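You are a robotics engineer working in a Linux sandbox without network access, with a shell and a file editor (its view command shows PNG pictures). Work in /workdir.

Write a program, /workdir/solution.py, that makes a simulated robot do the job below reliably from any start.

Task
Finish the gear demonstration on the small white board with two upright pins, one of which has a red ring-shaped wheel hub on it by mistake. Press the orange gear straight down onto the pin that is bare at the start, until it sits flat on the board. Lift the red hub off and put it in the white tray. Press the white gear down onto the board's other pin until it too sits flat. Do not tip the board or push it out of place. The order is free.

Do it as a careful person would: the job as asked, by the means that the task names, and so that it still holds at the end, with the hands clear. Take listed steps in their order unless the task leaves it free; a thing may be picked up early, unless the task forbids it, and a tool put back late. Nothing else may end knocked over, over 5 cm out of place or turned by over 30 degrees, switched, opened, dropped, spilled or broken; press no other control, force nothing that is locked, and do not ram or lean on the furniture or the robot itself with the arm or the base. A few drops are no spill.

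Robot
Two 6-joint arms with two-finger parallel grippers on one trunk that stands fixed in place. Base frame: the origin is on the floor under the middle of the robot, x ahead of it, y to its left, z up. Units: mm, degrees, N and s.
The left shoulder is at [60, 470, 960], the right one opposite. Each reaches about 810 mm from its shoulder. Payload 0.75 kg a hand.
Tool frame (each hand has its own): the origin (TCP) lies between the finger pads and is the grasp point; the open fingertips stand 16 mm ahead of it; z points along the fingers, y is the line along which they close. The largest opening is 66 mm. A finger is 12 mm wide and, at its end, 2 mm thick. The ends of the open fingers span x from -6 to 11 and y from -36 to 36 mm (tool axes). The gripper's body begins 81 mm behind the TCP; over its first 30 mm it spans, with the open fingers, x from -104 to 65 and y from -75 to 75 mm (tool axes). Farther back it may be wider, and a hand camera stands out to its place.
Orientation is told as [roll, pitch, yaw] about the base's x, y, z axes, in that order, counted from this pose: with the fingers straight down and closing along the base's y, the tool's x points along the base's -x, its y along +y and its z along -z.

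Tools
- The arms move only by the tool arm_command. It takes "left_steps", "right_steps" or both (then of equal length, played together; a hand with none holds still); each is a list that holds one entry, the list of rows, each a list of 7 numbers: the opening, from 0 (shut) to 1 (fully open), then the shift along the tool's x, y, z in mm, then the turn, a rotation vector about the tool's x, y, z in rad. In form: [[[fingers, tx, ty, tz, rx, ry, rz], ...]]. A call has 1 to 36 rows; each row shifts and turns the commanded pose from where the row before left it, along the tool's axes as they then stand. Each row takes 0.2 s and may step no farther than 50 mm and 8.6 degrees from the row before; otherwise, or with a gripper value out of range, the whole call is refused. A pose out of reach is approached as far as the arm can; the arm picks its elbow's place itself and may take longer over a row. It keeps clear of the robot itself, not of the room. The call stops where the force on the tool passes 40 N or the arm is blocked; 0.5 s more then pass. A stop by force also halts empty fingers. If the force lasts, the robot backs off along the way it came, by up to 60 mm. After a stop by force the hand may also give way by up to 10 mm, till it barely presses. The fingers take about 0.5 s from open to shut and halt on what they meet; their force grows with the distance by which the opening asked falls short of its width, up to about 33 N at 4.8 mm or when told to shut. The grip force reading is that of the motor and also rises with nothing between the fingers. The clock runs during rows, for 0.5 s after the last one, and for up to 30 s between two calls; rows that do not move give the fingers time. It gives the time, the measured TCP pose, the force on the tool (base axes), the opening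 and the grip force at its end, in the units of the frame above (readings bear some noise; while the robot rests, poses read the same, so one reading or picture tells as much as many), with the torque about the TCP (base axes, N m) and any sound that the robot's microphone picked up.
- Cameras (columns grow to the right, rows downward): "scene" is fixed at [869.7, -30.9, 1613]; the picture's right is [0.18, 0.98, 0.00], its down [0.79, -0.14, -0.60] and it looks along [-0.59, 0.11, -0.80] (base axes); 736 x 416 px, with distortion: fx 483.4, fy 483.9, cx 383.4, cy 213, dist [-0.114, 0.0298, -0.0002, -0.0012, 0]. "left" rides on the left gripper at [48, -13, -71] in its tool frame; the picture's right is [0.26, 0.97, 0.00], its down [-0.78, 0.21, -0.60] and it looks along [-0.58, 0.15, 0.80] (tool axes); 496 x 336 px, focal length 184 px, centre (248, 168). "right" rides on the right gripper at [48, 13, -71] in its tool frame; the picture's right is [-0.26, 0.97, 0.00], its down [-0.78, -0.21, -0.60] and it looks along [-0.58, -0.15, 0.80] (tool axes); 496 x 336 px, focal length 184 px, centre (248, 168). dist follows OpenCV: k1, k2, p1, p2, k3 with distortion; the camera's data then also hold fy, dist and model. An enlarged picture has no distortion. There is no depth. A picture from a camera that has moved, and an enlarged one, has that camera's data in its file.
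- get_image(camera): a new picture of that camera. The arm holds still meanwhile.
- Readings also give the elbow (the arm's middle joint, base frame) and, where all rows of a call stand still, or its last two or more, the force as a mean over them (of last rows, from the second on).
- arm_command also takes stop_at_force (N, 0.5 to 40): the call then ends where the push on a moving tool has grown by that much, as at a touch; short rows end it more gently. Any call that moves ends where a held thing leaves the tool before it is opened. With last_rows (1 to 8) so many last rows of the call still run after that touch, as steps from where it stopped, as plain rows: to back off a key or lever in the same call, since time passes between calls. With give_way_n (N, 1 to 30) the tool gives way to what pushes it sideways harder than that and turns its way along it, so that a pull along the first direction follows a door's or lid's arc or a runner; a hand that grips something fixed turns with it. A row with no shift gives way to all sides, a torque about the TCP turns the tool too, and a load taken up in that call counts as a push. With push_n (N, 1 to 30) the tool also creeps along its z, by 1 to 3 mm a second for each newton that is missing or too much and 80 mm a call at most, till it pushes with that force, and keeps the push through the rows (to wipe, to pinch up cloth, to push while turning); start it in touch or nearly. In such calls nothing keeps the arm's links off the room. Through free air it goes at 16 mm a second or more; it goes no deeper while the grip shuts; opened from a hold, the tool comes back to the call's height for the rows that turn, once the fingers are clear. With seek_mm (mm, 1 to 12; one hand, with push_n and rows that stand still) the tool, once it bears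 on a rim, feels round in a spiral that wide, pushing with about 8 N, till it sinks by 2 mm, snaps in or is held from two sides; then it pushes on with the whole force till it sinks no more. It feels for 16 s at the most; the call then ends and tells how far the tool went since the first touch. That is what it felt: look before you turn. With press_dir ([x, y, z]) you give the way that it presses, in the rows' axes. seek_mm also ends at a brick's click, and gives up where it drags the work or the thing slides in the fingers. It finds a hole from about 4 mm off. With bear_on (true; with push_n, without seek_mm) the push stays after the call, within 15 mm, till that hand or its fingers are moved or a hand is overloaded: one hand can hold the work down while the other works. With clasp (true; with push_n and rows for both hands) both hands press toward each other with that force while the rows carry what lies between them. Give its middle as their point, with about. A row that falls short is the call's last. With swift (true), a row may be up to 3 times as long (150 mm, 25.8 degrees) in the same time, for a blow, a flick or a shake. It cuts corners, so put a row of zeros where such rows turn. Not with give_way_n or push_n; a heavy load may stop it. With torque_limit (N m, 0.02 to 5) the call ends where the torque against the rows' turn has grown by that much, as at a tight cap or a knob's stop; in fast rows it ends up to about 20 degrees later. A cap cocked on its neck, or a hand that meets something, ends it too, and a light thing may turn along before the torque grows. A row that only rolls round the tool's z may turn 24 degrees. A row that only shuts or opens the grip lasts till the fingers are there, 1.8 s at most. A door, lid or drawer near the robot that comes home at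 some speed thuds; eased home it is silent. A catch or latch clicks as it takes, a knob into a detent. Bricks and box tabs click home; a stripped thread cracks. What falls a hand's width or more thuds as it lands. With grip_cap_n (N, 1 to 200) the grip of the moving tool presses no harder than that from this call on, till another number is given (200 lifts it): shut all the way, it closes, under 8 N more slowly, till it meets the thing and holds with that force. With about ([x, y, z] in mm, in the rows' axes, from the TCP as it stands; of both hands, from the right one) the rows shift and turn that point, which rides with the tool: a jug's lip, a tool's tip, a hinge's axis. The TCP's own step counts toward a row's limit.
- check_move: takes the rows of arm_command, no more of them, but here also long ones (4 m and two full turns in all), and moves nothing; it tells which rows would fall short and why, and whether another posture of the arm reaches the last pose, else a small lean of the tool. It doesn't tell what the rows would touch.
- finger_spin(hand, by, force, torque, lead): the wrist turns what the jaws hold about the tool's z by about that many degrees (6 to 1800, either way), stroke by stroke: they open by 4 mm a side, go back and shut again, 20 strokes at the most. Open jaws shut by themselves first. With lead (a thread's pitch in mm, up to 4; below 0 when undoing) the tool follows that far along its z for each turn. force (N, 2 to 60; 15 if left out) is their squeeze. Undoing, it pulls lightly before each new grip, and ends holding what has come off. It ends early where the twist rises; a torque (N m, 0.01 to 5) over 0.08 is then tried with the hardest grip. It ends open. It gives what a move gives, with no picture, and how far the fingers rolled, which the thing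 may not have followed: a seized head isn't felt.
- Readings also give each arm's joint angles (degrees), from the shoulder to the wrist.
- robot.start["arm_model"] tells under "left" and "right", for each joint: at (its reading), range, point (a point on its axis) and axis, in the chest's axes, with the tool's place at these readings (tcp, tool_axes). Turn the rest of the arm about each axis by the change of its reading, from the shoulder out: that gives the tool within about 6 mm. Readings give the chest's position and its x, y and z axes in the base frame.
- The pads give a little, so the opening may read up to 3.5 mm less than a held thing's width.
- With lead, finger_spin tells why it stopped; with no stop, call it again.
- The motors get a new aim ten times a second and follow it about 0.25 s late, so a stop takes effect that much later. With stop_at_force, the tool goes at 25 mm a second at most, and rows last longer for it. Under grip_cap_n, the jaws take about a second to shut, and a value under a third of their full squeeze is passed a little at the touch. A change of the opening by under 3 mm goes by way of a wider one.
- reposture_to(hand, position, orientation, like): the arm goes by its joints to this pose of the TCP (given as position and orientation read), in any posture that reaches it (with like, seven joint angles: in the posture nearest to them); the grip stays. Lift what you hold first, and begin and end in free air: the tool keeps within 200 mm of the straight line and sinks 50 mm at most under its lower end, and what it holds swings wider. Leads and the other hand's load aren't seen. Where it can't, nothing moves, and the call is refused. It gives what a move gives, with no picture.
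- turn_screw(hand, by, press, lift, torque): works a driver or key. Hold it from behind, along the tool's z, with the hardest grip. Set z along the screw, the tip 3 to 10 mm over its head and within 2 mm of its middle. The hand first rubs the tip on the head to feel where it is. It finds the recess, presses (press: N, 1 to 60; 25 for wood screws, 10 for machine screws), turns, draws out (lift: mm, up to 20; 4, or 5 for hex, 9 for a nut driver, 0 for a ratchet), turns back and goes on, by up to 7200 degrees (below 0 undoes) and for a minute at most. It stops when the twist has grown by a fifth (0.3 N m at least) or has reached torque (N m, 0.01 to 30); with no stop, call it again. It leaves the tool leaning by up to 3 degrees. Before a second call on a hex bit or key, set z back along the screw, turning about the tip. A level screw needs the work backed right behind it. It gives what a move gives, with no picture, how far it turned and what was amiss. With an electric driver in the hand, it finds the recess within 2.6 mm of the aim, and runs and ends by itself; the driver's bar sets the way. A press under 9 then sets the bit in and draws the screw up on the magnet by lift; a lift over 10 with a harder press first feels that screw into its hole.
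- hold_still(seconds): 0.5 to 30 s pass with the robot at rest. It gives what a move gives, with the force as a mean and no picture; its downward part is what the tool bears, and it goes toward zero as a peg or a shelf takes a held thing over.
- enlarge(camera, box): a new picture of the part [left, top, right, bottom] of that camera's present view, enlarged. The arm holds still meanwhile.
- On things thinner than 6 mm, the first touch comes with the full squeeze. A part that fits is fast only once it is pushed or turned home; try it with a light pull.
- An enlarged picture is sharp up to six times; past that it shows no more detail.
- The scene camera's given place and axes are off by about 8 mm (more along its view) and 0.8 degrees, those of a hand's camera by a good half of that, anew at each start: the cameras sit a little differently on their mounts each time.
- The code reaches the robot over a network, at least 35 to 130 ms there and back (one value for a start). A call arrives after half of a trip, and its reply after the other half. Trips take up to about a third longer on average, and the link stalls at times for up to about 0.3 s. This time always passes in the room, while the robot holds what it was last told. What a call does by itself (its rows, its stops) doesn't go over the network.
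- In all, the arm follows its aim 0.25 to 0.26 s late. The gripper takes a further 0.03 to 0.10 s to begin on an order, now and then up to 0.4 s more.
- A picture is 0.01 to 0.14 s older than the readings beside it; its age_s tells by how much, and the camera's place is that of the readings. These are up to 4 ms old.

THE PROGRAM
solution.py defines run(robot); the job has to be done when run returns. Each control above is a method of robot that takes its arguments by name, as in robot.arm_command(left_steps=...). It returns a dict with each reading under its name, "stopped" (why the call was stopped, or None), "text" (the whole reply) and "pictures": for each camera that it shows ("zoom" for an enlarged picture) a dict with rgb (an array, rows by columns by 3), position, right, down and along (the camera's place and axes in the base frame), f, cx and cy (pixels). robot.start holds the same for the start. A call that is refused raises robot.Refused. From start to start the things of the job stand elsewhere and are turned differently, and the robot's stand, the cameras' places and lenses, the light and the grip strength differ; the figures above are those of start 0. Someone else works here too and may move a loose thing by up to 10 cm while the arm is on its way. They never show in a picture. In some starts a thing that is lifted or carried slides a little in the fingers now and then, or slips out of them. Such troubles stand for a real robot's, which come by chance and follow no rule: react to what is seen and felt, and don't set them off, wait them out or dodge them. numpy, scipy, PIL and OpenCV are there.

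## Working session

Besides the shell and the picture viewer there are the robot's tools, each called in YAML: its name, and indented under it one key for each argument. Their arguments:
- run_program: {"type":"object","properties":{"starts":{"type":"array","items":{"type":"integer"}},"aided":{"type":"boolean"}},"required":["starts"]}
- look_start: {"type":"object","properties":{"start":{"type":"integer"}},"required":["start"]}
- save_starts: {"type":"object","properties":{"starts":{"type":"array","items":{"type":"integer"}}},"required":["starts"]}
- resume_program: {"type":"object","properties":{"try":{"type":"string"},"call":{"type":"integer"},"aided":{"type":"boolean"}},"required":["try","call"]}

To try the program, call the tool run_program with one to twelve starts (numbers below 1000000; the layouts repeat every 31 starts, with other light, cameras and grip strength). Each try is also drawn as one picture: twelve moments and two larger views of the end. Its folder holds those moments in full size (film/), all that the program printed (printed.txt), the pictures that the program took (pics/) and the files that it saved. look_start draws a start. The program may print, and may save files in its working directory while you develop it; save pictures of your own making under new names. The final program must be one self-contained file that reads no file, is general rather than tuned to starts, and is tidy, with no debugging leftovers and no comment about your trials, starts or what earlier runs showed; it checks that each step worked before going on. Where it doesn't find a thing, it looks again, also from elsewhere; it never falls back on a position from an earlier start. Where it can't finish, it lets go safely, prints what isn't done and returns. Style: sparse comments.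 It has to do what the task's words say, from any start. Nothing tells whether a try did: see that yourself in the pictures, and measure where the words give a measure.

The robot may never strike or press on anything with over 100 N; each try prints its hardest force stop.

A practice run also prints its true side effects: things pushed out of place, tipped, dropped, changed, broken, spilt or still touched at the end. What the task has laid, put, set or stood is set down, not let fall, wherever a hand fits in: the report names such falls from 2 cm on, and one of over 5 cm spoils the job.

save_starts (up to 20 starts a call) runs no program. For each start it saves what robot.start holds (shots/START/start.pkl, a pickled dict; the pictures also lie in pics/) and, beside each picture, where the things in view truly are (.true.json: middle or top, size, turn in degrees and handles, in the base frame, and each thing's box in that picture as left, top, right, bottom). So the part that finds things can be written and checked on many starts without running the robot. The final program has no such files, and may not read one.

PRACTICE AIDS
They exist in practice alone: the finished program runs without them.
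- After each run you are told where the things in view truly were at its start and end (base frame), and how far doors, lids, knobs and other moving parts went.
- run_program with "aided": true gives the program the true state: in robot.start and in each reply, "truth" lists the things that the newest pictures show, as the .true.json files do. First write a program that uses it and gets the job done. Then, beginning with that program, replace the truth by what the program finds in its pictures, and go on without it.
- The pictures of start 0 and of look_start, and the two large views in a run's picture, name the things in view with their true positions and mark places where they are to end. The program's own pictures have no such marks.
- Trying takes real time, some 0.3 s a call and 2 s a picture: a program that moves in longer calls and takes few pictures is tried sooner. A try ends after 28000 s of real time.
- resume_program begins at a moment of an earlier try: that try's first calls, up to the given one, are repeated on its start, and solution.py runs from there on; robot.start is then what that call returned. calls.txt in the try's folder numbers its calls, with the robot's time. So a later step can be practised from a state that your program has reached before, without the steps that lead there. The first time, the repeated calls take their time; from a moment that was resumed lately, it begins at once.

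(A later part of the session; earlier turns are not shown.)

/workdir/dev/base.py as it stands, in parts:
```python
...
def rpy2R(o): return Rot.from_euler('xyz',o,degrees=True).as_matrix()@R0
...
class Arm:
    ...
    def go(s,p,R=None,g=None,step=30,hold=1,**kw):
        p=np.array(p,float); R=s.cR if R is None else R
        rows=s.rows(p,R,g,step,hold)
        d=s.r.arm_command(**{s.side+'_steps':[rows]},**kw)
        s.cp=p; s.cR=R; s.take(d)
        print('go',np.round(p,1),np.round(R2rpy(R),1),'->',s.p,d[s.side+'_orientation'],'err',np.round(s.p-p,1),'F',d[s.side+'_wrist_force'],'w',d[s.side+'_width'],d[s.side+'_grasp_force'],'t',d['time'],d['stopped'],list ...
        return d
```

View /workdir/out/a.png

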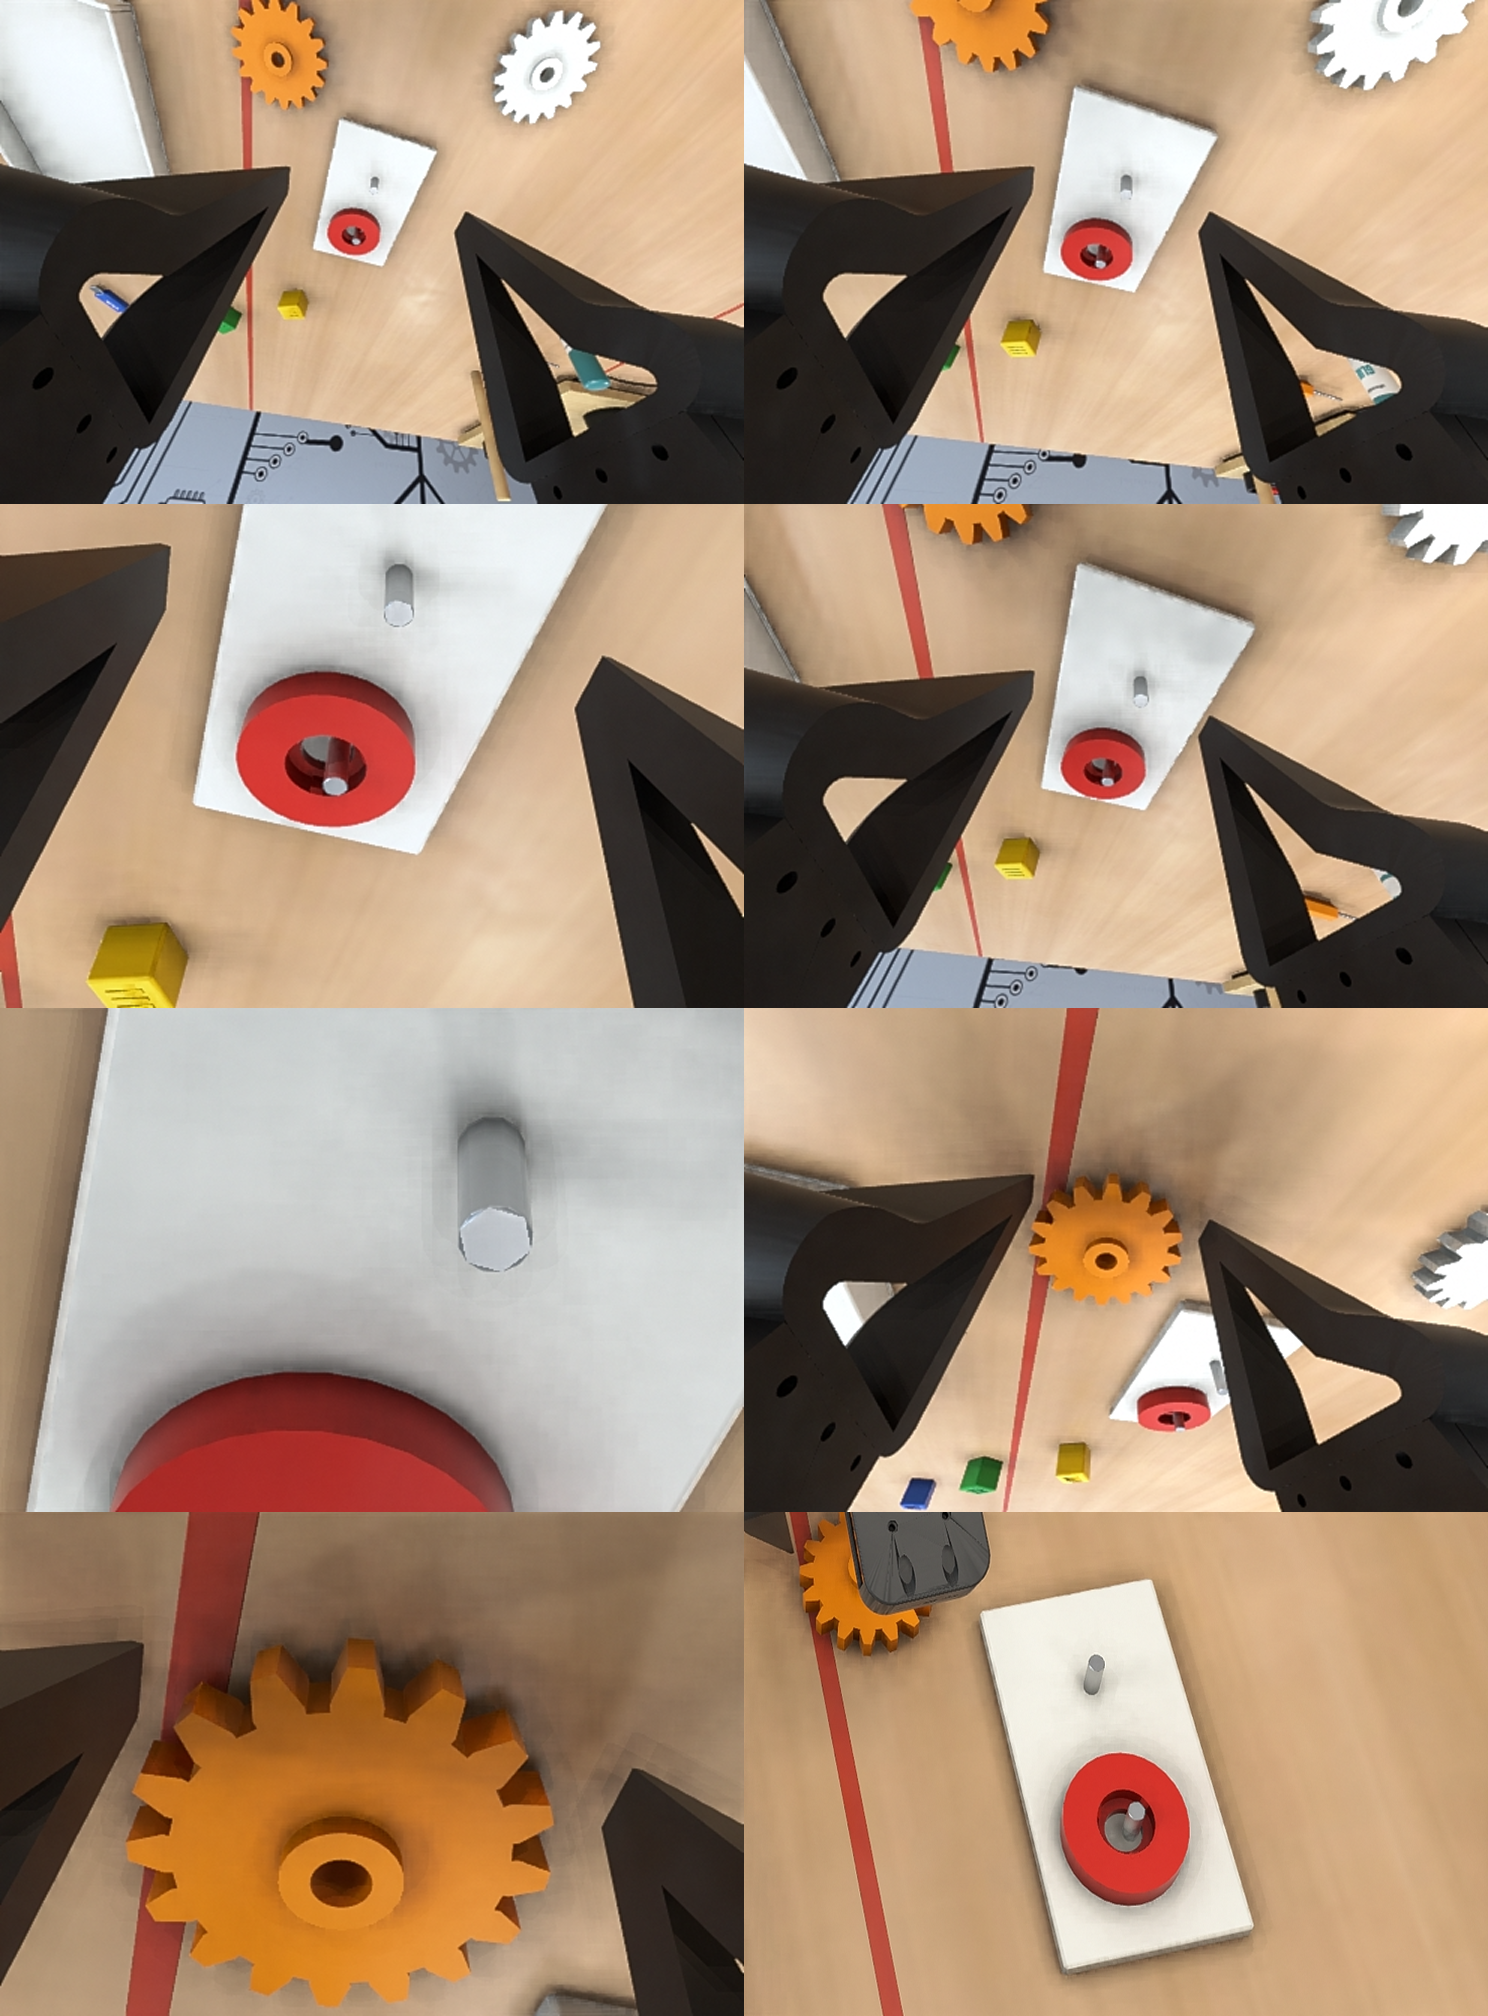

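```bash
cd /workdir; cat > dev/reach.py <<'E'
import json,numpy as np
S={'L':np.array([60,470]),'R':np.array([60,-470])}
def tilt(p,arm,z=935,lim=585):
    r=np.linalg.norm(np.array(p[:2])-S[arm])
    for t in range(0,80):
        a=np.radians(t)
        if np.hypot(r-200*np.sin(a),z+200*np.cos(a)-960)<lim: return t
    return 99
for s in range(31):
    t=json.load(open(f'shots/{s}/pics/000_scene.true.json'))['things']
    g=sorted([x['centre'] for x in t if x['name']=='bored gear'],key=lambda c:c[1])
    D={x['name']:x.get('centre',x.get('top')) for x in t}
    tr=np.array(D['white sorting tray'])
    P=dict(org=g[0],p1=D['first gear pin'],wht=g[1],p2=D['second gear pin'],tray=tr,traynear=tr+[-35,10,0])
    print(s,'  '.join(f"{k} {tilt(p,'L'):2d}/{tilt(p,'R'):2d}" for k,p in P.items()), ' org-tray gap',round(g[0][1]-25-(tr[1]+60)), 'org-board', round(D['gear board'][1]-40-25-g[0][1]), 'wht-board',round(g[1][1]-25-40-D['gear board'][1]))
E
python3 dev/reach.py
cat > dev/pnp0.py <<'E'
import pickle,numpy as np,cv2
from scipy.spatial.transform import Rotation as Rot
log=pickle.load(open('runs/003_start0/log.pkl','rb'))
obj=np.array([[493,130,908],[493,210,908],[633,210,908],[633,130,908]],float)
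pts={0:[(340,119),(437,152),(383,266),(314,248)],1:[(1076-744,86),(1217-744,133),(1134-744,292),(1044-744,272)],3:[(1079-744,564-504),(1254-744,626-504),(1145-744,810-504),(1042-744,788-504)]}
for i,p in pts.items():
    c=log[i]['pictures']['left']; K=np.array([[c['f'],0,c['cx']],[0,c['f'],c['cy']],[0,0,1]])
    uv=(np.array(p,float)+.5)/1.5
    ok,rv,tv=cv2.solvePnP(obj,uv,K,None,flags=cv2.SOLVEPNP_IPPE); rv,tv=cv2.solvePnPRefineLM(obj,uv,K,None,rv,tv)
    R=cv2.Rodrigues(rv)[0].T; pos=-R@tv.ravel()
    Rr=np.array([c['right'],c['down'],c['along']]).T
    print(pos-c['position'],np.degrees(Rot.from_matrix(R@Rr.T).as_rotvec()), np.abs(cv2.projectPoints(obj,rv,tv,K,None)[0].reshape(-1,2)-uv).max())
E
python3 dev/pnp0.py
```

```text
0 org  1/37  p1  1/99  wht  0/99  p2 15/99  tray 51/22  traynear 41/16  org-tray gap 69 org-board 21 wht-board 18
1 org  4/ 2  p1  8/37  wht  0/99  p2 20/49  tray 77/ 0  traynear 60/ 0  org-tray gap 81 org-board 9 wht-board 100
2 org 13/11  p1  0/46  wht  0/99  p2  7/59  tray 50/ 0  traynear 40/ 0  org-tray gap 31 org-board 59 wht-board 89
3 org  0/18  p1  0/39  wht  0/99  p2  6/50  tray 51/ 0  traynear 42/ 0  org-tray gap 129 org-board -39 wht-board 79
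4 org 24/26  p1  9/61  wht  0/99  p2 22/99  tray 68/13  traynear 54/ 7  org-tray gap 41 org-board 49 wht-board 70
5 org  0/35  p1  0/73  wht  0/99  p2  6/99  tray 43/14  traynear 34/ 9  org-tray gap 105 org-board -15 wht-board 76
6 org 13/32  p1  0/99  wht  0/99  p2 14/99  tray 51/21  traynear 40/16  org-tray gap 30 org-board 60 wht-board 68
7 org 18/ 1  p1  1/30  wht  0/68  p2 13/41  tray 65/ 0  traynear 53/ 0  org-tray gap 48 org-board 42 wht-board 100
8 org 10/21  p1  0/57  wht  0/99  p2 13/99  tray 54/ 8  traynear 43/ 3  org-tray gap 47 org-board 43 wht-board 28
9 org  0/20  p1  0/99  wht  0/99  p2 11/99  tray 47/18  traynear 37/13  org-tray gap 51 org-board 39 wht-board 24
10 org 20/36  p1  3/99  wht  0/99  p2 17/99  tray 53/23  traynear 43/18  org-tray gap 23 org-board 67 wht-board -3
11 org 21/ 0  p1  1/31  wht  0/61  p2 13/42  tray 64/ 0  traynear 52/ 0  org-tray gap 19 org-board 71 wht-board 44
12 org  0/ 9  p1  0/38  wht  0/99  p2  0/45  tray 14/ 0  traynear  7/ 0  org-tray gap 37 org-board 53 wht-board 73
13 org  8/30  p1  3/99  wht  0/99  p2 17/99  tray 54/24  traynear 43/18  org-tray gap 37 org-board 53 wht-board 33
14 org  0/27  p1  0/99  wht  0/99  p2 10/99  tray 47/18  traynear 37/12  org-tray gap 51 org-board 39 wht-board 34
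15 org 23/37  p1  0/70  wht  0/99  p2  8/99  tray 46/13  traynear 36/ 8  org-tray gap 27 org-board 63 wht-board 28
16 org 12/ 0  p1  0/24  wht  0/71  p2  4/33  tray 54/ 0  traynear 45/ 0  org-tray gap 28 org-board 62 wht-board 67
17 org  7/16  p1  0/34  wht  0/99  p2  0/43  tray 37/ 0  traynear 29/ 0  org-tray gap 57 org-board 33 wht-board 62
18 org  6/35  p1  3/99  wht  0/99  p2 17/99  tray 53/23  traynear 43/18  org-tray gap 55 org-board 35 wht-board 98
19 org 22/14  p1  4/33  wht  0/58  p2 15/44  tray 68/ 0  traynear 55/ 0  org-tray gap 67 org-board 23 wht-board 24
20 org 18/ 0  p1  0/22  wht  0/68  p2  1/31  tray 51/ 0  traynear 42/ 0  org-tray gap 42 org-board 48 wht-board 81
21 org  0/ 3  p1  0/47  wht  0/73  p2  1/60  tray 43/ 0  traynear 34/ 0  org-tray gap 39 org-board 51 wht-board 51
22 org 99/ 1  p1 40/10  wht  0/54  p2 53/23  tray 99/ 0  traynear 99/ 0  org-tray gap 49 org-board 41 wht-board 158
23 org  4/11  p1  0/33  wht  0/55  p2  0/42  tray 36/ 0  traynear 29/ 0  org-tray gap 50 org-board 40 wht-board 23
24 org 13/ 6  p1  9/42  wht  0/99  p2 21/56  tray 78/ 0  traynear 60/ 0  org-tray gap 58 org-board 32 wht-board 80
25 org  0/ 3  p1  0/44  wht  0/99  p2  5/56  tray 48/ 0  traynear 39/ 0  org-tray gap 52 org-board 38 wht-board 38
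26 org  0/30  p1  0/49  wht  0/99  p2  0/60  tray 26/ 0  traynear 18/ 0  org-tray gap 72 org-board 18 wht-board 40
27 org  0/20  p1  0/52  wht  0/99  p2  0/66  tray 29/ 0  traynear 21/ 0  org-tray gap 84 org-board 6 wht-board 96
28 org 13/ 4  p1  0/19  wht  0/40  p2  0/28  tray 48/ 0  traynear 40/ 0  org-tray gap 65 org-board 25 wht-board 40
29 org 19/19  p1  1/52  wht  0/99  p2 13/69  tray 57/ 5  traynear 46/ 0  org-tray gap 35 org-board 55 wht-board 23
30 org 25/39  p1  1/99  wht  0/99  p2 15/99  tray 52/22  traynear 41/16  org-tray gap 20 org-board 70 wht-board 65
[-2.73306102e+00  7.65707030e+02 -1.14327956e+04] [  37.71051231   14.77530844 -172.9099833 ] 50.06520346937255
[378.60397128 -32.94947926 220.59349622] [  -5.95002329 -117.66508505  -13.71967673] 73.17635267930888
[   7.32843989  151.98994688 -164.77983346] [-14.64848293 -89.97873898 -82.6034932 ] 139.32679326089828
```

```bash
cd /workdir; cat > dev/pnp0.py <<'E'
import pickle,numpy as np,cv2
from scipy.spatial.transform import Rotation as Rot
log=pickle.load(open('runs/003_start0/log.pkl','rb'))
obj=np.array([[493,130,908],[493,210,908],[633,210,908],[633,130,908]],float)
pts={0:[(340,119),(437,152),(383,266),(314,248)],1:[(1076-744,88),(1217-744,135),(1134-744,292),(1044-744,272)],3:[(1079-744,566-504),(1254-744,628-504),(1145-744,810-504),(1042-744,788-504)]}
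for i,p in pts.items():
    c=log[i]['pictures']['left']; K=np.array([[c['f'],0,c['cx']],[0,c['f'],c['cy']],[0,0,1]])
    uv=(np.array(p,float)+.5)/1.5
    Rr=np.array([c['right'],c['down'],c['along']]).T
    rv=cv2.Rodrigues(Rr.T)[0]; tv=(-Rr.T@c['position']).reshape(3,1)
    ok,rv,tv=cv2.solvePnP(obj,uv,K,None,rv,tv,True)
    R=cv2.Rodrigues(rv)[0].T; pos=-R@tv.ravel()
    print(pos-c['position'],np.degrees(Rot.from_matrix(R@Rr.T).as_rotvec()), np.abs(cv2.projectPoints(obj,rv,tv,K,None)[0].reshape(-1,2)-uv).max())
E
python3 dev/pnp0.py
```

```text
[-16.35120677  -6.58076573   1.84158701] [-2.09537317 -6.36262577  1.96865666] 0.18465633214725585
[-12.84984931 -11.97975891   4.72946456] [-0.14235317 -4.85944917  1.82869501] 0.39229959881458853
[-13.44036502 -11.43243188   4.04870639] [-0.3595375  -5.11123278  1.72604541] 0.24392129989627875
```

```bash
cd /workdir; cat >> dev/base.py <<'E'
class Kin:
    def __init__(s,start,side):
        m=start['arm_model'][side]; k=[0,1,3,4,5,6]; c=np.array([0,0,960.])
        s.at=np.radians(np.array(m['at'])[k]); s.pt=np.array(m['point'])[k]+c
        a=np.array(m['axis'])[k]; s.ax=a/np.linalg.norm(a,axis=1)[:,None]
        s.p0=np.array(m['tcp'])+c; s.R0=Rot.from_matrix(np.array(m['tool_axes']).T).as_matrix()
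    def fk(s,q,jac=False):
        R=np.eye(3); t=np.zeros(3); A=[];P=[]
        for i in range(6):
            A.append(R@s.ax[i]); P.append(R@s.pt[i]+t)
            Q=Rot.from_rotvec(s.ax[i]*(q[i]-s.at[i])).as_matrix()
            t=t+R@(s.pt[i]-Q@s.pt[i]); R=R@Q
        p=R@s.p0+t
        if jac:
            A=np.array(A); return p,R@s.R0,np.vstack([np.cross(A,p-np.array(P)).T,A.T])
        return p,R@s.R0
    def ik(s,p,R,q):
        q=q.copy()
        for _ in range(30):
            a,B,J=s.fk(q,True); e=np.r_[p-a,Rot.from_matrix(R@B.T).as_rotvec()]
            d=np.linalg.solve(J,e); q+=d*min(1,0.3/np.abs(d).max())
            if np.abs(d).max()<1e-7: break
        return q
def radial(side,p,tilt):
    sh=np.array([60,470 if side=='left' else -470]); az=np.degrees(np.arctan2(p[1]-sh[1],p[0]-sh[0]))
    return rpy2R([0,-tilt,az])
E
cat dev/base.py > solution.py; cat >> solution.py <<'E'
def run(robot):
    log=[]
    def slim(d): return {k:v for k,v in d.items() if k not in('text',)}
    L=Arm(robot,'left'); K=Kin(robot.start,'left'); Rr=Arm(robot,'right')
    T={t['name']:t for t in robot.start['truth']}
    pin=np.array(T['first gear pin']['top'])
    def rec(tag,pic=None,box=None,arm=L):
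        e=dict(tag=tag,cp=arm.cp.copy(),cR=arm.cR.copy(),d=slim(arm.d))
        if pic: e['pic']=(robot.enlarge(camera=pic,box=box)['pictures']['zoom'] if box else robot.get_image(camera=pic)['pictures'][pic])
        log.append(e)
    Rr.go([400,-250,1040],radial('right',[400,-250],0),hold=3)
    for g in (1,.5,0):
        Rr.go(Rr.cp,g=g,hold=5); rec(('fing','right',g),'right',None,Rr); rec(('fingz','right',g),'right',[150,85,330,207],Rr)
    Rr.go([300,-250,1070],g=1)
    p=pin+[0,0,110]
    L.go(p,radial('left',p,0),hold=3)
    for g in (1,.5,0):
        L.go(L.cp,g=g,hold=5); rec(('fing','left',g),'left'); rec(('fingz','left',g),'left',[166,85,346,207])
    p=pin+[0,0,75]
    L.go(p,radial('left',p,22),g=1,hold=4)
    q0=K.ik(L.cp,L.cR,np.radians(np.array(L.d['left_joint angles'])[[0,1,3,4,5,6]]))
    print(np.degrees(q0))
    rec(('base',),'left',[124,60,372,228])
    for j in range(6):
        seq=list(np.arange(.4,2.01,.4))+list(np.arange(1.6,-2.01,-.4))+list(np.arange(-1.6,.01,.4))
        for n,a in enumerate(seq):
            q=q0.copy(); q[j]+=np.radians(a*(1 if j<3 else 1.5))
            pp,RR=K.fk(q); L.go(pp,RR,hold=1)
            if n in (4,9,14,19): rec(('sweep',j,a),'left',[124,60,372,228])
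            else: rec(('sweep',j,a))
    pickle.dump(dict(log=log,start=slim(robot.start)),open('log.pkl','wb'))
E
```

```text
(no output)
```

run_program:
  starts: [0]
  aided: true

```text
start 0: the program ran to its end; ended at 140 s after 167 calls; force stops 0; side effects: none; picture: runs/004_start0/film.png
truly, at the start (base frame, mm): bored gear middle [468.0, 84.0, 904.0], turned -20.0 degrees; first gear pin top [533.0, 170.0, 908.0], turned -90.0 degrees; wheel hub middle [591.0, 166.0, 913.0], turned 0.0 degrees; white sorting tray top [553.0, -70.0, 903.0], turned 0.0 degrees; bored gear middle [425.0, 253.0, 904.0], turned 84.0 degrees; second gear pin top [591.0, 170.0, 908.0], turned -90.0 degrees; gear board middle [563.0, 170.0, 913.0], turned 0.0 degrees; sorting tray middle [553.0, -70.0, 911.0], turned 0.0 degrees; second island drawer middle [486.0, 351.0, 784.0], slid to 0.0 (shut 0.0, open 312.0); third island drawer middle [486.0, -233.0, 784.0], slid to 0.0 (shut 0.0, open 312.0)
truly, at the end (base frame, mm): bored gear middle [468.0, 84.0, 904.0], turned -20.0 degrees; first gear pin top [533.0, 170.0, 908.0], turned -90.0 degrees; wheel hub middle [591.0, 166.0, 913.0], turned 0.0 degrees; white sorting tray top [553.0, -70.0, 903.0], turned 0.0 degrees; bored gear middle [425.0, 253.0, 904.0], turned 84.0 degrees; second gear pin top [591.0, 170.0, 908.0], turned -90.0 degrees; gear board middle [563.0, 170.0, 913.0], turned 0.0 degrees; printed cube middle [733.0, 120.0, 914.0], turned 25.0 degrees; sorting tray middle [553.0, -70.0, 911.0], turned 0.0 degrees; glue stick middle [640.0, 450.0, 948.0], turned 0.0 degrees; printed cube middle [803.0, 30.0, 914.0], turned 50.0 degrees; third island drawer middle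 [486.0, -233.0, 784.0], slid to 0.0 (shut 0.0, open 312.0); hex driver middle [740.0, 470.0, 910.0], turned 80.0 degrees; memory stick middle [823.0, -130.0, 905.0], turned 30.0 degrees; test dowel middle [840.0, 450.0, 985.0], turned 0.0 degrees
truly, parts that move: second island drawer slides from 0 (shut) to 312 (open) mm: 0 at the start, 0 to 0 on the way, 0 at the end; third island drawer slides from 0 (shut) to 312 (open) mm: 0 at the start, 0 to 0 on the way, 0 at the end; third pull-out board slides from 0 (shut) to 300 (open) mm: 0 at the start, 0 to 0 on the way, 0 at the end; white printer model dial turns from 0 (shut) to 60 (open) degrees: -0 at the start, -0 to -0 on the way, -0 at the end; second pull-out board slides from 0 (shut) to 300 (open) mm: 0 at the start, 0 to 0 on the way, 0 at the end; wheel hub rib slides from 0 (shut) to 2 (open) mm: -0 at the start, -0 to -0 on the way, -0 at the end
] F [-0.5, -0.2, 0.9] w 66.0 0.0 t 124.4 None []
go [533. 170. 983.] [ -1.2 -22.  -29.1] -> [515.7 171.4 984.5] [-1.2, -21.4, -27.0] err [-17.3   1.4   1.5] F [-10.8, 7.7, -3.9] w 66.0 0.1 t 125.4 None []
go [533. 170. 983.] [ -1.  -22.  -29.8] -> [515.8 171.3 984.6] [-1.0, -21.5, -27.5] err [-17.2   1.3   1.6] F [-1.2, 0.6, 0.5] w 66.0 0.1 t 126.4 None []
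go [533. 170. 983.] [ -0.7 -22.  -30.4] -> [515.8 171.3 984.6] [-0.9, -21.5, -27.9] err [-17.2   1.3   1.6] F [-1.7, 0.5, 0.3] w 66.0 0.1 t 127.4 None []
go [533. 170. 983.] [ -0.5 -22.  -31.1] -> [516.1 171.1 984.7] [-0.7, -21.6, -28.3] err [-16.9   1.1   1.7] F [2.1, -1.7, 2.2] w 66.0 0.0 t 128.4 None []
go [533. 170. 983.] [ -0.2 -22.  -31.7] -> [516.4 170.8 983.9] [-0.5, -21.8, -29.1] err [-16.6   0.8   0.9] F [8.4, -5.7, 5.0] w 66.0 0.1 t 129.3 None []
go [533. 170. 983.] [  0.  -22.  -32.4] -> [515.5 170.4 983.7] [-0.5, -21.5, -29.7] err [-17.5   0.4   0.7] F [0.0, -1.3, 0.9] w 66.0 0.0 t 130.3 None []
go [533. 170. 983.] [  0.2 -22.  -33. ] -> [515.9 171.4 983.5] [0.1, -21.6, -30.3] err [-17.1   1.4   0.5] F [-3.8, 2.8, -2.4] w 66.0 0.1 t 131.4 None []
go [533. 170. 983.] [  0.5 -22.  -33.7] -> [515.9 171.3 983.6] [0.3, -21.6, -31.1] err [-17.1   1.3   0.6] F [-0.4, 0.7, 1.0] w 66.0 0.0 t 132.3 None []
go [533. 170. 983.] [  0.7 -22.  -34.3] -> [515.9 171.3 983.6] [0.5, -21.6, -31.5] err [-17.1   1.3   0.6] F [-1.0, 0.3, 1.3] w 66.0 0.1 t 133.3 None []
go [533. 170. 983.] [  1. -22. -35.] -> [515.7 170.8 983.7] [0.7, -21.6, -32.6] err [-17.3   0.8   0.7] F [0.0, 0.2, 0.9] w 66.0 0.0 t 134.3 None []
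go [533. 170. 983.] [  1.2 -22.  -35.6] -> [515.8 170.8 983.7] [0.8, -21.6, -33.0] err [-17.2   0.8   0.7] F [0.7, 0.0, 0.9] w 66.0 0.0 t 135.3 None []
go [533. 170. 983.] [  1. -22. -35.] -> [516.4 171.3 983.8] [0.9, -21.6, -32.5] err [-16.6   1.3   0.8] F [-1.2, 1.9, 0.1] w 66.0 0.0 t 136.3 None []
go [533. 170. 983.] [  0.7 -22.  -34.3] -> [515.9 171.  983.7] [0.5, -21.6, -32.0] err [-17.1   1.    0.7] F [-5.8, 4.1, -2.6] w 66.0 0.1 t 137.3 None []
go [533. 170. 983.] [  0.5 -22.  -33.7] -> [516.4 170.2 983.8] [0.4, -21.8, -31.6] err [-16.6   0.2   0.8] F [4.8, -2.9, 2.7] w 66.0 0.0 t 138.2 None []
go [533. 170. 983.] [  0.2 -22.  -33. ] -> [515.9 170.5 983.6] [0.0, -21.6, -30.6] err [-17.1   0.5   0.6] F [-0.9, -0.7, 0.2] w 66.0 0.1 t 139.2 None []
go [533. 170. 983.] [  0.  -22.  -32.4] -> [515.9 170.5 983.6] [0.0, -21.6, -30.6] err [-17.1   0.5   0.6] F [0.1, -1.0, 0.7] w 66.0 0.1 t 140.2 None []
```

```bash
ls /workdir/runs
```

```text
003_start0
004_start0
```

```bash
cd /workdir/runs/004_start0; cut -c1-170 printed.txt | head -22; python3 -c "
import pickle
L=pickle.load(open('log.pkl','rb'))['log']
for e in L[:16]: print(e['tag'],e['d']['left_joint angles'],e['d']['right_joint angles'],[k for k in e['d'] if 'allow' in k or 'note' in k])
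print(L[-1]['d'].keys())
"
```

```text
go [ 400. -250. 1040.] [ 0.   0.  32.9] -> [ 401.9 -249.  1031.2] [0.5, 1.3, 32.6] err [ 1.9  1.  -8.8] F [16.5, 10.9, 6.3] w 65.9 0.0 t 2.8 None []
go [ 400. -250. 1040.] [ 0.   0.  32.9] -> [ 401.8 -249.2 1031.2] [0.5, 1.3, 32.6] err [ 1.8  0.8 -8.8] F [15.1, 11.2, 5.1] w 65.9 0.0 t 4.6 None []
go [ 400. -250. 1040.] [ 0.   0.  32.9] -> [ 401.7 -248.8 1031.2] [0.8, 1.2, 32.6] err [ 1.7  1.2 -8.8] F [14.2, 9.7, 4.9] w 32.8 0.1 t 6.7 None []
go [ 400. -250. 1040.] [ 0.   0.  32.9] -> [ 401.8 -249.4 1031.3] [0.7, 1.0, 32.8] err [ 1.8  0.6 -8.7] F [8.3, 6.2, 0.0] w 0.0 25.6 t 8.8 None []
go [ 300. -250. 1070.] [ 0.   0.  32.9] -> [ 303.4 -248.  1065.5] [0.6, 0.5, 32.7] err [ 3.4  2.  -4.5] F [12.6, 10.6, 4.3] w 65.9 0.1 t 10.5 None []
go [ 533.  170. 1018.] [  0.    0.  -32.4] -> [ 516.1  170.8 1028.3] [-0.3, -0.6, -29.9] err [-16.9   0.8  10.3] F [-4.8, 1.5, 0.3] w 65.7 0.0 t 12.7 None []
go [ 533.  170. 1018.] [  0.    0.  -32.4] -> [ 516.4  170.9 1023.9] [-0.2, -0.1, -29.9] err [-16.6   0.9   5.9] F [-0.9, 0.1, 1.8] w 65.7 0.0 t 14.5 None []
go [ 533.  170. 1018.] [  0.    0.  -32.4] -> [ 517.8  170.1 1006. ] [-0.1, 1.9, -29.9] err [-15.2   0.1 -12. ] F [4.1, -3.3, -4.1] w 33.1 0.0 t 16.6 None []
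go [ 533.  170. 1018.] [  0.    0.  -32.4] -> [ 516.2  171.5 1024.2] [-0.2, 0.0, -29.9] err [-16.8   1.5   6.2] F [-4.1, 1.9, 1.4] w 0.1 25.8 t 18.7 None []
go [533. 170. 983.] [  0.  -22.  -32.4] -> [517.1 171.7 973.3] [-0.2, -20.0, -29.8] err [-15.9   1.7  -9.7] F [14.7, -9.2, 0.3] w 66.0 0.1 t 21.2 None []
[ 3.23829374e+01  2.65382329e+01  6.98799090e+01  3.27702115e-03
  6.16266589e+01 -5.18348065e-02]
go [530.9 166.7 983. ] [  0.  -22.  -32.8] -> [514.9 168.2 972.3] [0.1, -20.4, -30.3] err [-16.    1.5 -10.7] F [17.6, -10.9, 2.6] w 66.0 0.0 t 22.2 None []
go [528.8 163.4 983. ] [  0.  -22.  -33.2] -> [512.4 164.9 972.7] [0.1, -20.4, -30.6] err [-16.4   1.5 -10.3] F [13.4, -9.3, 0.3] w 66.0 0.1 t 23.2 None []
go [526.6 160.2 983. ] [  0.  -22.  -33.6] -> [511.4 162.4 972.8] [-0.2, -20.6, -30.7] err [-15.2   2.2 -10.2] F [17.3, -11.7, 2.4] w 66.0 0.0 t 24.2 None []
go [524.4 156.9 983. ] [  0. -22. -34.] -> [508.6 158.4 972.6] [-0.2, -20.6, -31.2] err [-15.8   1.5 -10.4] F [6.3, -3.7, -1.7] w 66.0 0.1 t 25.1 None []
go [522.2 153.7 983. ] [  0.  -22.  -34.4] -> [505.2 156.4 973.2] [-0.1, -20.2, -31.7] err [-17.    2.7  -9.8] F [-0.9, 1.1, -4.6] w 66.0 0.0 t 26.1 None []
go [524.4 156.9 983. ] [  0. -22. -34.] -> [505.3 156.2 973.5] [-0.1, -20.2, -31.7] err [-19.1  -0.7  -9.5] F [3.5, -4.0, -3.0] w 66.0 0.0 t 27.2 None []
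go [526.6 160.2 983. ] [  0.  -22.  -33.6] -> [508.  159.4 973.8] [0.0, -20.3, -31.4] err [-18.6  -0.8  -9.2] F [6.3, -3.8, -2.2] w 66.0 0.0 t 28.1 None []
go [528.8 163.4 983. ] [  0.  -22.  -33.2] -> [510. 162. 974.] [0.0, -20.3, -31.0] err [-18.8  -1.4  -9. ] F [6.0, -5.5, -2.4] w 66.0 0.1 t 29.1 None []
go [530.9 166.7 983. ] [  0.  -22.  -32.8] -> [512.3 165.4 974.1] [0.0, -20.3, -30.6] err [-18.6  -1.3  -8.9] F [8.8, -7.7, -0.7] w 66.0 0.0 t 30.1 None []
go [533. 170. 983.] [  0.  -22.  -32.4] -> [514.8 168.9 974.2] [0.0, -20.4, -30.2] err [-18.2  -1.1  -8.8] F [12.1, -9.7, 1.1] w 66.0 0.1 t 31.1 None []
('fing', 'right', 1) [49.7, 3.9, 0.0, 81.9, -0.1, 94.8, 49.6] [32.6, 10.2, 0.0, 82.5, 0.5, 88.7, -0.1] ["right joints allow a turn about the tool's z of"]
('fingz', 'right', 1) [49.7, 3.9, 0.0, 81.9, -0.1, 94.8, 49.6] [32.6, 10.2, 0.0, 82.5, 0.5, 88.7, -0.1] ["right joints allow a turn about the tool's z of"]
('fing', 'right', 0.5) [49.7, 3.9, 0.0, 81.9, -0.1, 94.9, 49.6] [32.5, 10.1, 0.0, 82.6, 0.8, 88.5, -0.1] ["right joints allow a turn about the tool's z of"]
('fingz', 'right', 0.5) [49.7, 3.9, 0.0, 81.9, -0.1, 94.9, 49.6] [32.5, 10.1, 0.0, 82.6, 0.8, 88.5, -0.1] ["right joints allow a turn about the tool's z of"]
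('fing', 'right', 0) [49.7, 3.9, 0.0, 81.9, -0.1, 94.9, 49.6] [32.5, 10.0, 0.0, 82.7, 0.7, 88.4, -0.4] ["right joints allow a turn about the tool's z of"]
('fingz', 'right', 0) [49.7, 3.9, 0.0, 81.9, -0.1, 94.9, 49.6] [32.5, 10.0, 0.0, 82.7, 0.7, 88.4, -0.4] ["right joints allow a turn about the tool's z of"]
('fing', 'left', 1) [33.2, 52.6, 0.0, 12.1, 0.2, 115.3, 3.3] [42.0, -5.5, 0.0, 95.4, 0.6, 90.7, 9.2] ["left joints allow a turn about the tool's z of"]
('fingz', 'left', 1) [33.2, 52.6, 0.0, 12.1, 0.2, 115.3, 3.3] [42.0, -5.5, 0.0, 95.4, 0.6, 90.7, 9.2] ["left joints allow a turn about the tool's z of"]
('fing', 'left', 0.5) [33.1, 54.4, 0.0, 12.2, 0.3, 115.3, 3.3] [42.0, -5.6, 0.0, 95.5, 0.6, 90.7, 9.2] ["left joints allow a turn about the tool's z of"]
('fingz', 'left', 0.5) [33.1, 54.4, 0.0, 12.2, 0.3, 115.3, 3.3] [42.0, -5.6, 0.0, 95.5, 0.6, 90.7, 9.2] ["left joints allow a turn about the tool's z of"]
('fing', 'left', 0) [33.1, 52.3, 0.0, 12.5, 0.2, 115.2, 3.3] [42.0, -5.6, 0.0, 95.5, 0.6, 90.7, 9.2] ["left joints allow a turn about the tool's z of"]
('fingz', 'left', 0) [33.1, 52.3, 0.0, 12.5, 0.2, 115.2, 3.3] [42.0, -5.6, 0.0, 95.5, 0.6, 90.7, 9.2] ["left joints allow a turn about the tool's z of"]
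('base',) [33.5, 25.1, 0.0, 73.6, -1.3, 61.4, 4.1] [42.0, -5.7, 0.0, 95.6, 0.6, 90.7, 9.2] ["left joints allow a turn about the tool's z of"]
('sweep', 0, np.float64(0.4)) [34.0, 24.9, 0.0, 74.2, -1.6, 60.6, 4.2] [42.1, -5.7, 0.0, 95.6, 0.6, 90.7, 9.2] ["left joints allow a turn about the tool's z of"]
('sweep', 0, np.float64(0.8)) [34.5, 24.9, 0.0, 74.2, -1.6, 60.6, 4.4] [42.1, -5.7, 0.0, 95.6, 0.6, 90.8, 9.2] ["left joints allow a turn about the tool's z of"]
('sweep', 0, np.float64(1.2000000000000002)) [34.7, 24.8, 0.0, 74.3, -1.3, 60.4, 4.4] [42.1, -5.8, 0.0, 95.6, 0.6, 90.8, 9.2] ["left joints allow a turn about the tool's z of"]
dict_keys(['stopped', 'time', 'left_position', 'left_orientation', 'left_wrist_force', 'left_moment', 'left_width', 'left_grasp_force', 'left_joint angles', 'left_elbow', 'right_position', 'right_orientation', 'right_wrist_force', 'right_moment', 'right_width', 'right_grasp_force', 'right_joint angles', 'right_elbow', "left joints allow a turn about the tool's z of", 'chest position', 'chest axes', 'truth', 'pictures'])
```

```bash
cd /workdir; cat > dev/sweep.py <<'E'
import sys; sys.path.insert(0,'dev')
from base import *
import matplotlib; matplotlib.use('Agg'); import matplotlib.pyplot as plt
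E
python3 dev/sweep.py; cat > dev/sweep.py <<'E'
import sys; sys.path.insert(0,'dev')
from base import *
D=pickle.load(open(sys.argv[1],'rb')); K=Kin(D['start'],'left')
L=[e for e in D['log'] if e['tag'][0] in('base','sweep')]
np.set_printoptions(precision=2,suppress=True,linewidth=200)
# unknown world-frame offset of the command
A=Rot.from_euler('z',2.5,degrees=True).as_matrix(); p0=L[0]['cp']; off=np.array([-17,1,0])
for e in L:
    d=e['d']; qr=np.radians(np.array(d['left_joint angles'])[[0,1,3,4,5,6]])
    q=K.ik(np.array(d['left_position']),rpy2R(d['left_orientation']),qr)
    qc=K.ik(A@(e['cp']-p0)+p0+off,A@e['cR'],qr)
    if e['tag'][0]=='base': q0=q; qc0=qc; print(np.degrees(q-qr)); continue
    if e['tag'][1] in (1,2,4): print(e['tag'][1],'%5.1f'%e['tag'][2],'act',np.degrees(q-q0),'cmd-act',np.degrees(qc-q))
E
python3 dev/sweep.py runs/004_start0/log.pkl
```

```text
[ 0.02 -0.   -0.    0.09 -0.02 -0.07]
1   0.4 act [ 0.15 -0.62  0.73 -0.13 -0.6   0.01] cmd-act [ 0.11 -0.65  0.58 -0.3  -1.01  0.36]
1   0.8 act [ 0.1  -0.64  0.74  0.11 -0.71 -0.15] cmd-act [ 0.15 -0.24  0.58 -0.51 -0.92  0.5 ]
1   1.2 act [ 0.13 -0.62  0.67 -0.02 -0.65 -0.05] cmd-act [ 0.1   0.15  0.66 -0.35 -0.99  0.39]
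1   1.6 act [ 0.14 -0.65  0.75  0.06 -1.11 -0.09] cmd-act [ 0.08  0.58  0.6  -0.39 -0.55  0.41]
1   2.0 act [ 0.16 -0.06  0.68 -0.01 -0.82 -0.03] cmd-act [ 0.05  0.39  0.69 -0.29 -0.86  0.33]
1   1.6 act [ 0.15 -0.06  0.7   0.   -0.74 -0.03] cmd-act [ 0.07 -0.    0.65 -0.34 -0.92  0.35]
1   1.2 act [ 0.18 -0.05  0.68 -0.12 -0.73  0.05] cmd-act [ 0.05 -0.42  0.65 -0.25 -0.92  0.29]
1   0.8 act [ 0.15 -0.04  0.67  0.01 -0.73 -0.04] cmd-act [ 0.1  -0.83  0.65 -0.41 -0.9   0.4 ]
1   0.4 act [ 0.15 -0.07  0.67 -0.   -0.79 -0.04] cmd-act [ 0.11 -1.2   0.63 -0.43 -0.81  0.41]
1   0.0 act [ 0.13 -0.07  0.61  0.03 -0.44 -0.07] cmd-act [ 0.14 -1.61  0.68 -0.5  -1.14  0.46]
1  -0.4 act [ 0.14 -0.25  0.58 -0.09 -0.32 -0.01] cmd-act [ 0.14 -1.83  0.69 -0.41 -1.24  0.42]
1  -0.8 act [ 0.14 -0.83  0.6  -0.08 -0.56  0.07] cmd-act [ 0.15 -1.65  0.66 -0.46 -0.98  0.35]
1  -1.2 act [ 0.11 -1.1   0.61 -0.26 -0.39  0.03] cmd-act [ 0.19 -1.78  0.63 -0.31 -1.14  0.41]
1  -1.6 act [ 0.12 -1.73  0.6  -0.25 -0.56  0.11] cmd-act [ 0.2  -1.56  0.62 -0.36 -0.95  0.35]
1  -2.0 act [ 0.13 -1.78  0.39 -0.24 -0.2   0.12] cmd-act [ 0.2  -1.9   0.81 -0.4  -1.29  0.36]
1  -1.6 act [ 0.17 -1.8   0.32 -0.28 -0.41  0.16] cmd-act [ 0.15 -1.49  0.91 -0.33 -1.1   0.3 ]
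1  -1.2 act [ 0.18 -1.82  0.36 -0.29 -0.53  0.18] cmd-act [ 0.12 -1.06  0.88 -0.28 -1.    0.26]
1  -0.8 act [ 0.14 -1.85  0.7  -0.29 -0.94  0.15] cmd-act [ 0.15 -0.63  0.56 -0.25 -0.61  0.27]
1  -0.4 act [ 0.16 -1.84  0.66 -0.36 -0.8   0.11] cmd-act [ 0.12 -0.24  0.61 -0.14 -0.76  0.3 ]
1  -0.0 act [ 0.16 -1.85  0.65 -0.35 -0.68  0.1 ] cmd-act [ 0.11  0.18  0.63 -0.12 -0.9   0.29]
2   0.4 act [ 0.22 -1.88  0.76 -0.19 -0.77  0.17] cmd-act [ 0.05  0.22  0.91 -0.25 -0.81  0.22]
2   0.8 act [ 0.21 -1.9   1.31 -0.08 -0.8   0.22] cmd-act [ 0.06  0.26  0.74 -0.33 -0.77  0.16]
2   1.2 act [ 0.2  -1.86  1.34 -0.13 -0.68  0.15] cmd-act [ 0.07  0.23  1.08 -0.25 -0.89  0.23]
2   1.6 act [ 0.17 -1.88  1.97  0.09 -0.9   0.11] cmd-act [ 0.11  0.26  0.84 -0.45 -0.66  0.27]
2   2.0 act [ 0.23 -1.9   2.46 -0.13 -0.95  0.29] cmd-act [ 0.05  0.3   0.73 -0.19 -0.61  0.09]
2   1.6 act [ 0.24 -1.81  2.3  -0.11 -0.58  0.28] cmd-act [ 0.04  0.2   0.5  -0.25 -0.98  0.1 ]
2   1.2 act [ 0.17 -1.84  2.03 -0.06 -0.59  0.1 ] cmd-act [ 0.1   0.21  0.39 -0.32 -0.98  0.28]
2   0.8 act [ 0.23 -1.8   1.5  -0.23 -0.49  0.23] cmd-act [ 0.04  0.15  0.55 -0.18 -1.09  0.16]
2   0.4 act [ 0.21 -1.79  1.15 -0.24 -0.45  0.2 ] cmd-act [ 0.06  0.13  0.52 -0.2  -1.14  0.18]
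2   0.0 act [ 0.24 -1.78  0.68  0.01 -0.51  0.19] cmd-act [ 0.03  0.11  0.6  -0.48 -1.08  0.2 ]
2  -0.4 act [ 0.24 -1.75  0.23 -0.01 -0.38  0.19] cmd-act [ 0.03  0.06  0.68 -0.49 -1.21  0.2 ]
2  -0.8 act [ 0.23 -1.66 -0.31  0.09 -0.25  0.12] cmd-act [ 0.04 -0.05  0.84 -0.62 -1.35  0.27]
2  -1.2 act [ 0.21 -1.72 -0.22 -0.24 -0.65  0.17] cmd-act [ 0.05 -0.    0.38 -0.32 -0.96  0.23]
2  -1.6 act [ 0.21 -1.68 -0.88 -0.26 -0.43  0.16] cmd-act [ 0.05 -0.06  0.66 -0.32 -1.18  0.24]
2  -2.0 act [ 0.22 -1.67 -0.91 -0.19 -0.91  0.14] cmd-act [ 0.04 -0.08  0.31 -0.42 -0.7   0.27]
2  -1.6 act [ 0.2  -1.65 -1.05 -0.18 -0.8   0.12] cmd-act [ 0.06 -0.09  0.82 -0.4  -0.81  0.28]
2  -1.2 act [ 0.19 -1.67 -0.78  0.01 -0.96  0.11] cmd-act [ 0.07 -0.05  0.93 -0.57 -0.65  0.29]
2  -0.8 act [ 0.23 -1.67 -0.63 -0.17 -0.9   0.14] cmd-act [ 0.04 -0.04  1.16 -0.35 -0.7   0.25]
2  -0.4 act [ 0.21 -1.72  0.02 -0.24 -0.89  0.17] cmd-act [ 0.06  0.02  0.89 -0.26 -0.7   0.22]
2  -0.0 act [ 0.22 -1.65  0.29 -0.13 -0.74  0.24] cmd-act [ 0.05 -0.03  1.   -0.33 -0.85  0.15]
4   0.4 act [ 0.18 -1.58  0.54 -0.34 -0.04  0.22] cmd-act [ 0.08 -0.1   0.75 -0.08 -0.94  0.14]
4   0.8 act [ 0.21 -1.56  0.46 -0.24  0.41  0.29] cmd-act [ 0.05 -0.11  0.82 -0.12 -0.8   0.04]
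4   1.2 act [ 0.2  -1.54  0.47 -0.03  0.67  0.28] cmd-act [ 0.06 -0.14  0.82 -0.28 -0.46  0.04]
4   1.6 act [ 0.2  -1.55  0.57 -0.06  1.09  0.2 ] cmd-act [ 0.07 -0.13  0.72 -0.2  -0.28  0.09]
4   2.0 act [ 0.21 -1.58  0.59  0.01  2.39  0.28] cmd-act [ 0.06 -0.1   0.7  -0.22 -0.99 -0.01]
4   1.6 act [ 0.2  -1.5   0.45  0.06  1.65 -0.05] cmd-act [ 0.07 -0.18  0.84 -0.32 -0.84  0.34]
4   1.2 act [ 0.2  -1.54  0.53  0.05  1.51 -0.04] cmd-act [ 0.07 -0.14  0.76 -0.36 -1.3   0.35]
4   0.8 act [ 0.21 -1.54  0.54  0.11  0.9  -0.07] cmd-act [ 0.06 -0.14  0.75 -0.48 -1.29  0.4 ]
4   0.4 act [ 0.21 -1.5   0.42  0.17  0.27 -0.1 ] cmd-act [ 0.06 -0.18  0.87 -0.59 -1.25  0.46]
4   0.0 act [ 0.21 -1.51  0.45 -0.06 -0.24 -0.08] cmd-act [ 0.06 -0.16  0.84 -0.41 -1.35  0.47]
4  -0.4 act [ 0.23 -1.46  0.39 -0.01 -0.93 -0.09] cmd-act [ 0.04 -0.22  0.9  -0.52 -1.25  0.51]
4  -0.8 act [ 0.18 -1.55  0.58 -0.22 -1.62 -0.12] cmd-act [ 0.08 -0.13  0.71 -0.36 -1.16  0.57]
4  -1.2 act [ 0.2  -1.55  0.57 -0.1  -2.33 -0.08] cmd-act [ 0.07 -0.13  0.71 -0.54 -1.05  0.56]
4  -1.6 act [ 0.2  -1.5   0.44 -0.39 -2.72 -0.12] cmd-act [ 0.07 -0.18  0.85 -0.3  -1.26  0.62]
4  -2.0 act [ 0.19 -1.5   0.5  -0.46 -3.58  0.37] cmd-act [ 0.08 -0.18  0.79 -0.28 -0.99  0.16]
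4  -1.6 act [ 0.2  -1.51  0.56 -0.47 -3.63  0.38] cmd-act [ 0.07 -0.17  0.73 -0.22 -0.35  0.12]
4  -1.2 act [ 0.22 -1.44  0.4  -0.4  -2.14  0.46] cmd-act [ 0.05 -0.23  0.89 -0.24 -1.24  0.02]
4  -0.8 act [ 0.22 -1.46  0.52 -0.25 -2.15  0.11] cmd-act [ 0.05 -0.21  0.77 -0.33 -0.64  0.34]
4  -0.4 act [ 0.21 -1.48  0.59 -0.08 -1.6   0.02] cmd-act [ 0.06 -0.19  0.7  -0.44 -0.58  0.4 ]
4  -0.0 act [ 0.21 -1.51  0.59 -0.25 -0.87  0.1 ] cmd-act [ 0.06 -0.16  0.7  -0.22 -0.72  0.29]Traceback (most recent call last):
  File "/workdir/dev/sweep.py", line 3, in <module>
    import matplotlib; matplotlib.use('Agg'); import matplotlib.pyplot as plt
    ^^^^^^^^^^^^^^^^^
ModuleNotFoundError: No module named 'matplotlib'
```

```bash
cd /workdir; python3 -c "
import pickle,cv2,numpy as np
L=pickle.load(open('runs/004_start0/log.pkl','rb'))['log']
I=[e['pic']['rgb'][...,::-1] for e in L if e['tag'][0]=='fingz']
B=[e['pic']['rgb'][...,::-1] for e in L if e['tag'][0] in('fing','base')]
cv2.imwrite('out/a.png',np.vstack([np.hstack(I[:3]),np.hstack(I[3:]),np.hstack([B[4],B[5],B[6]])]))
"
```

```text
(no output)
```

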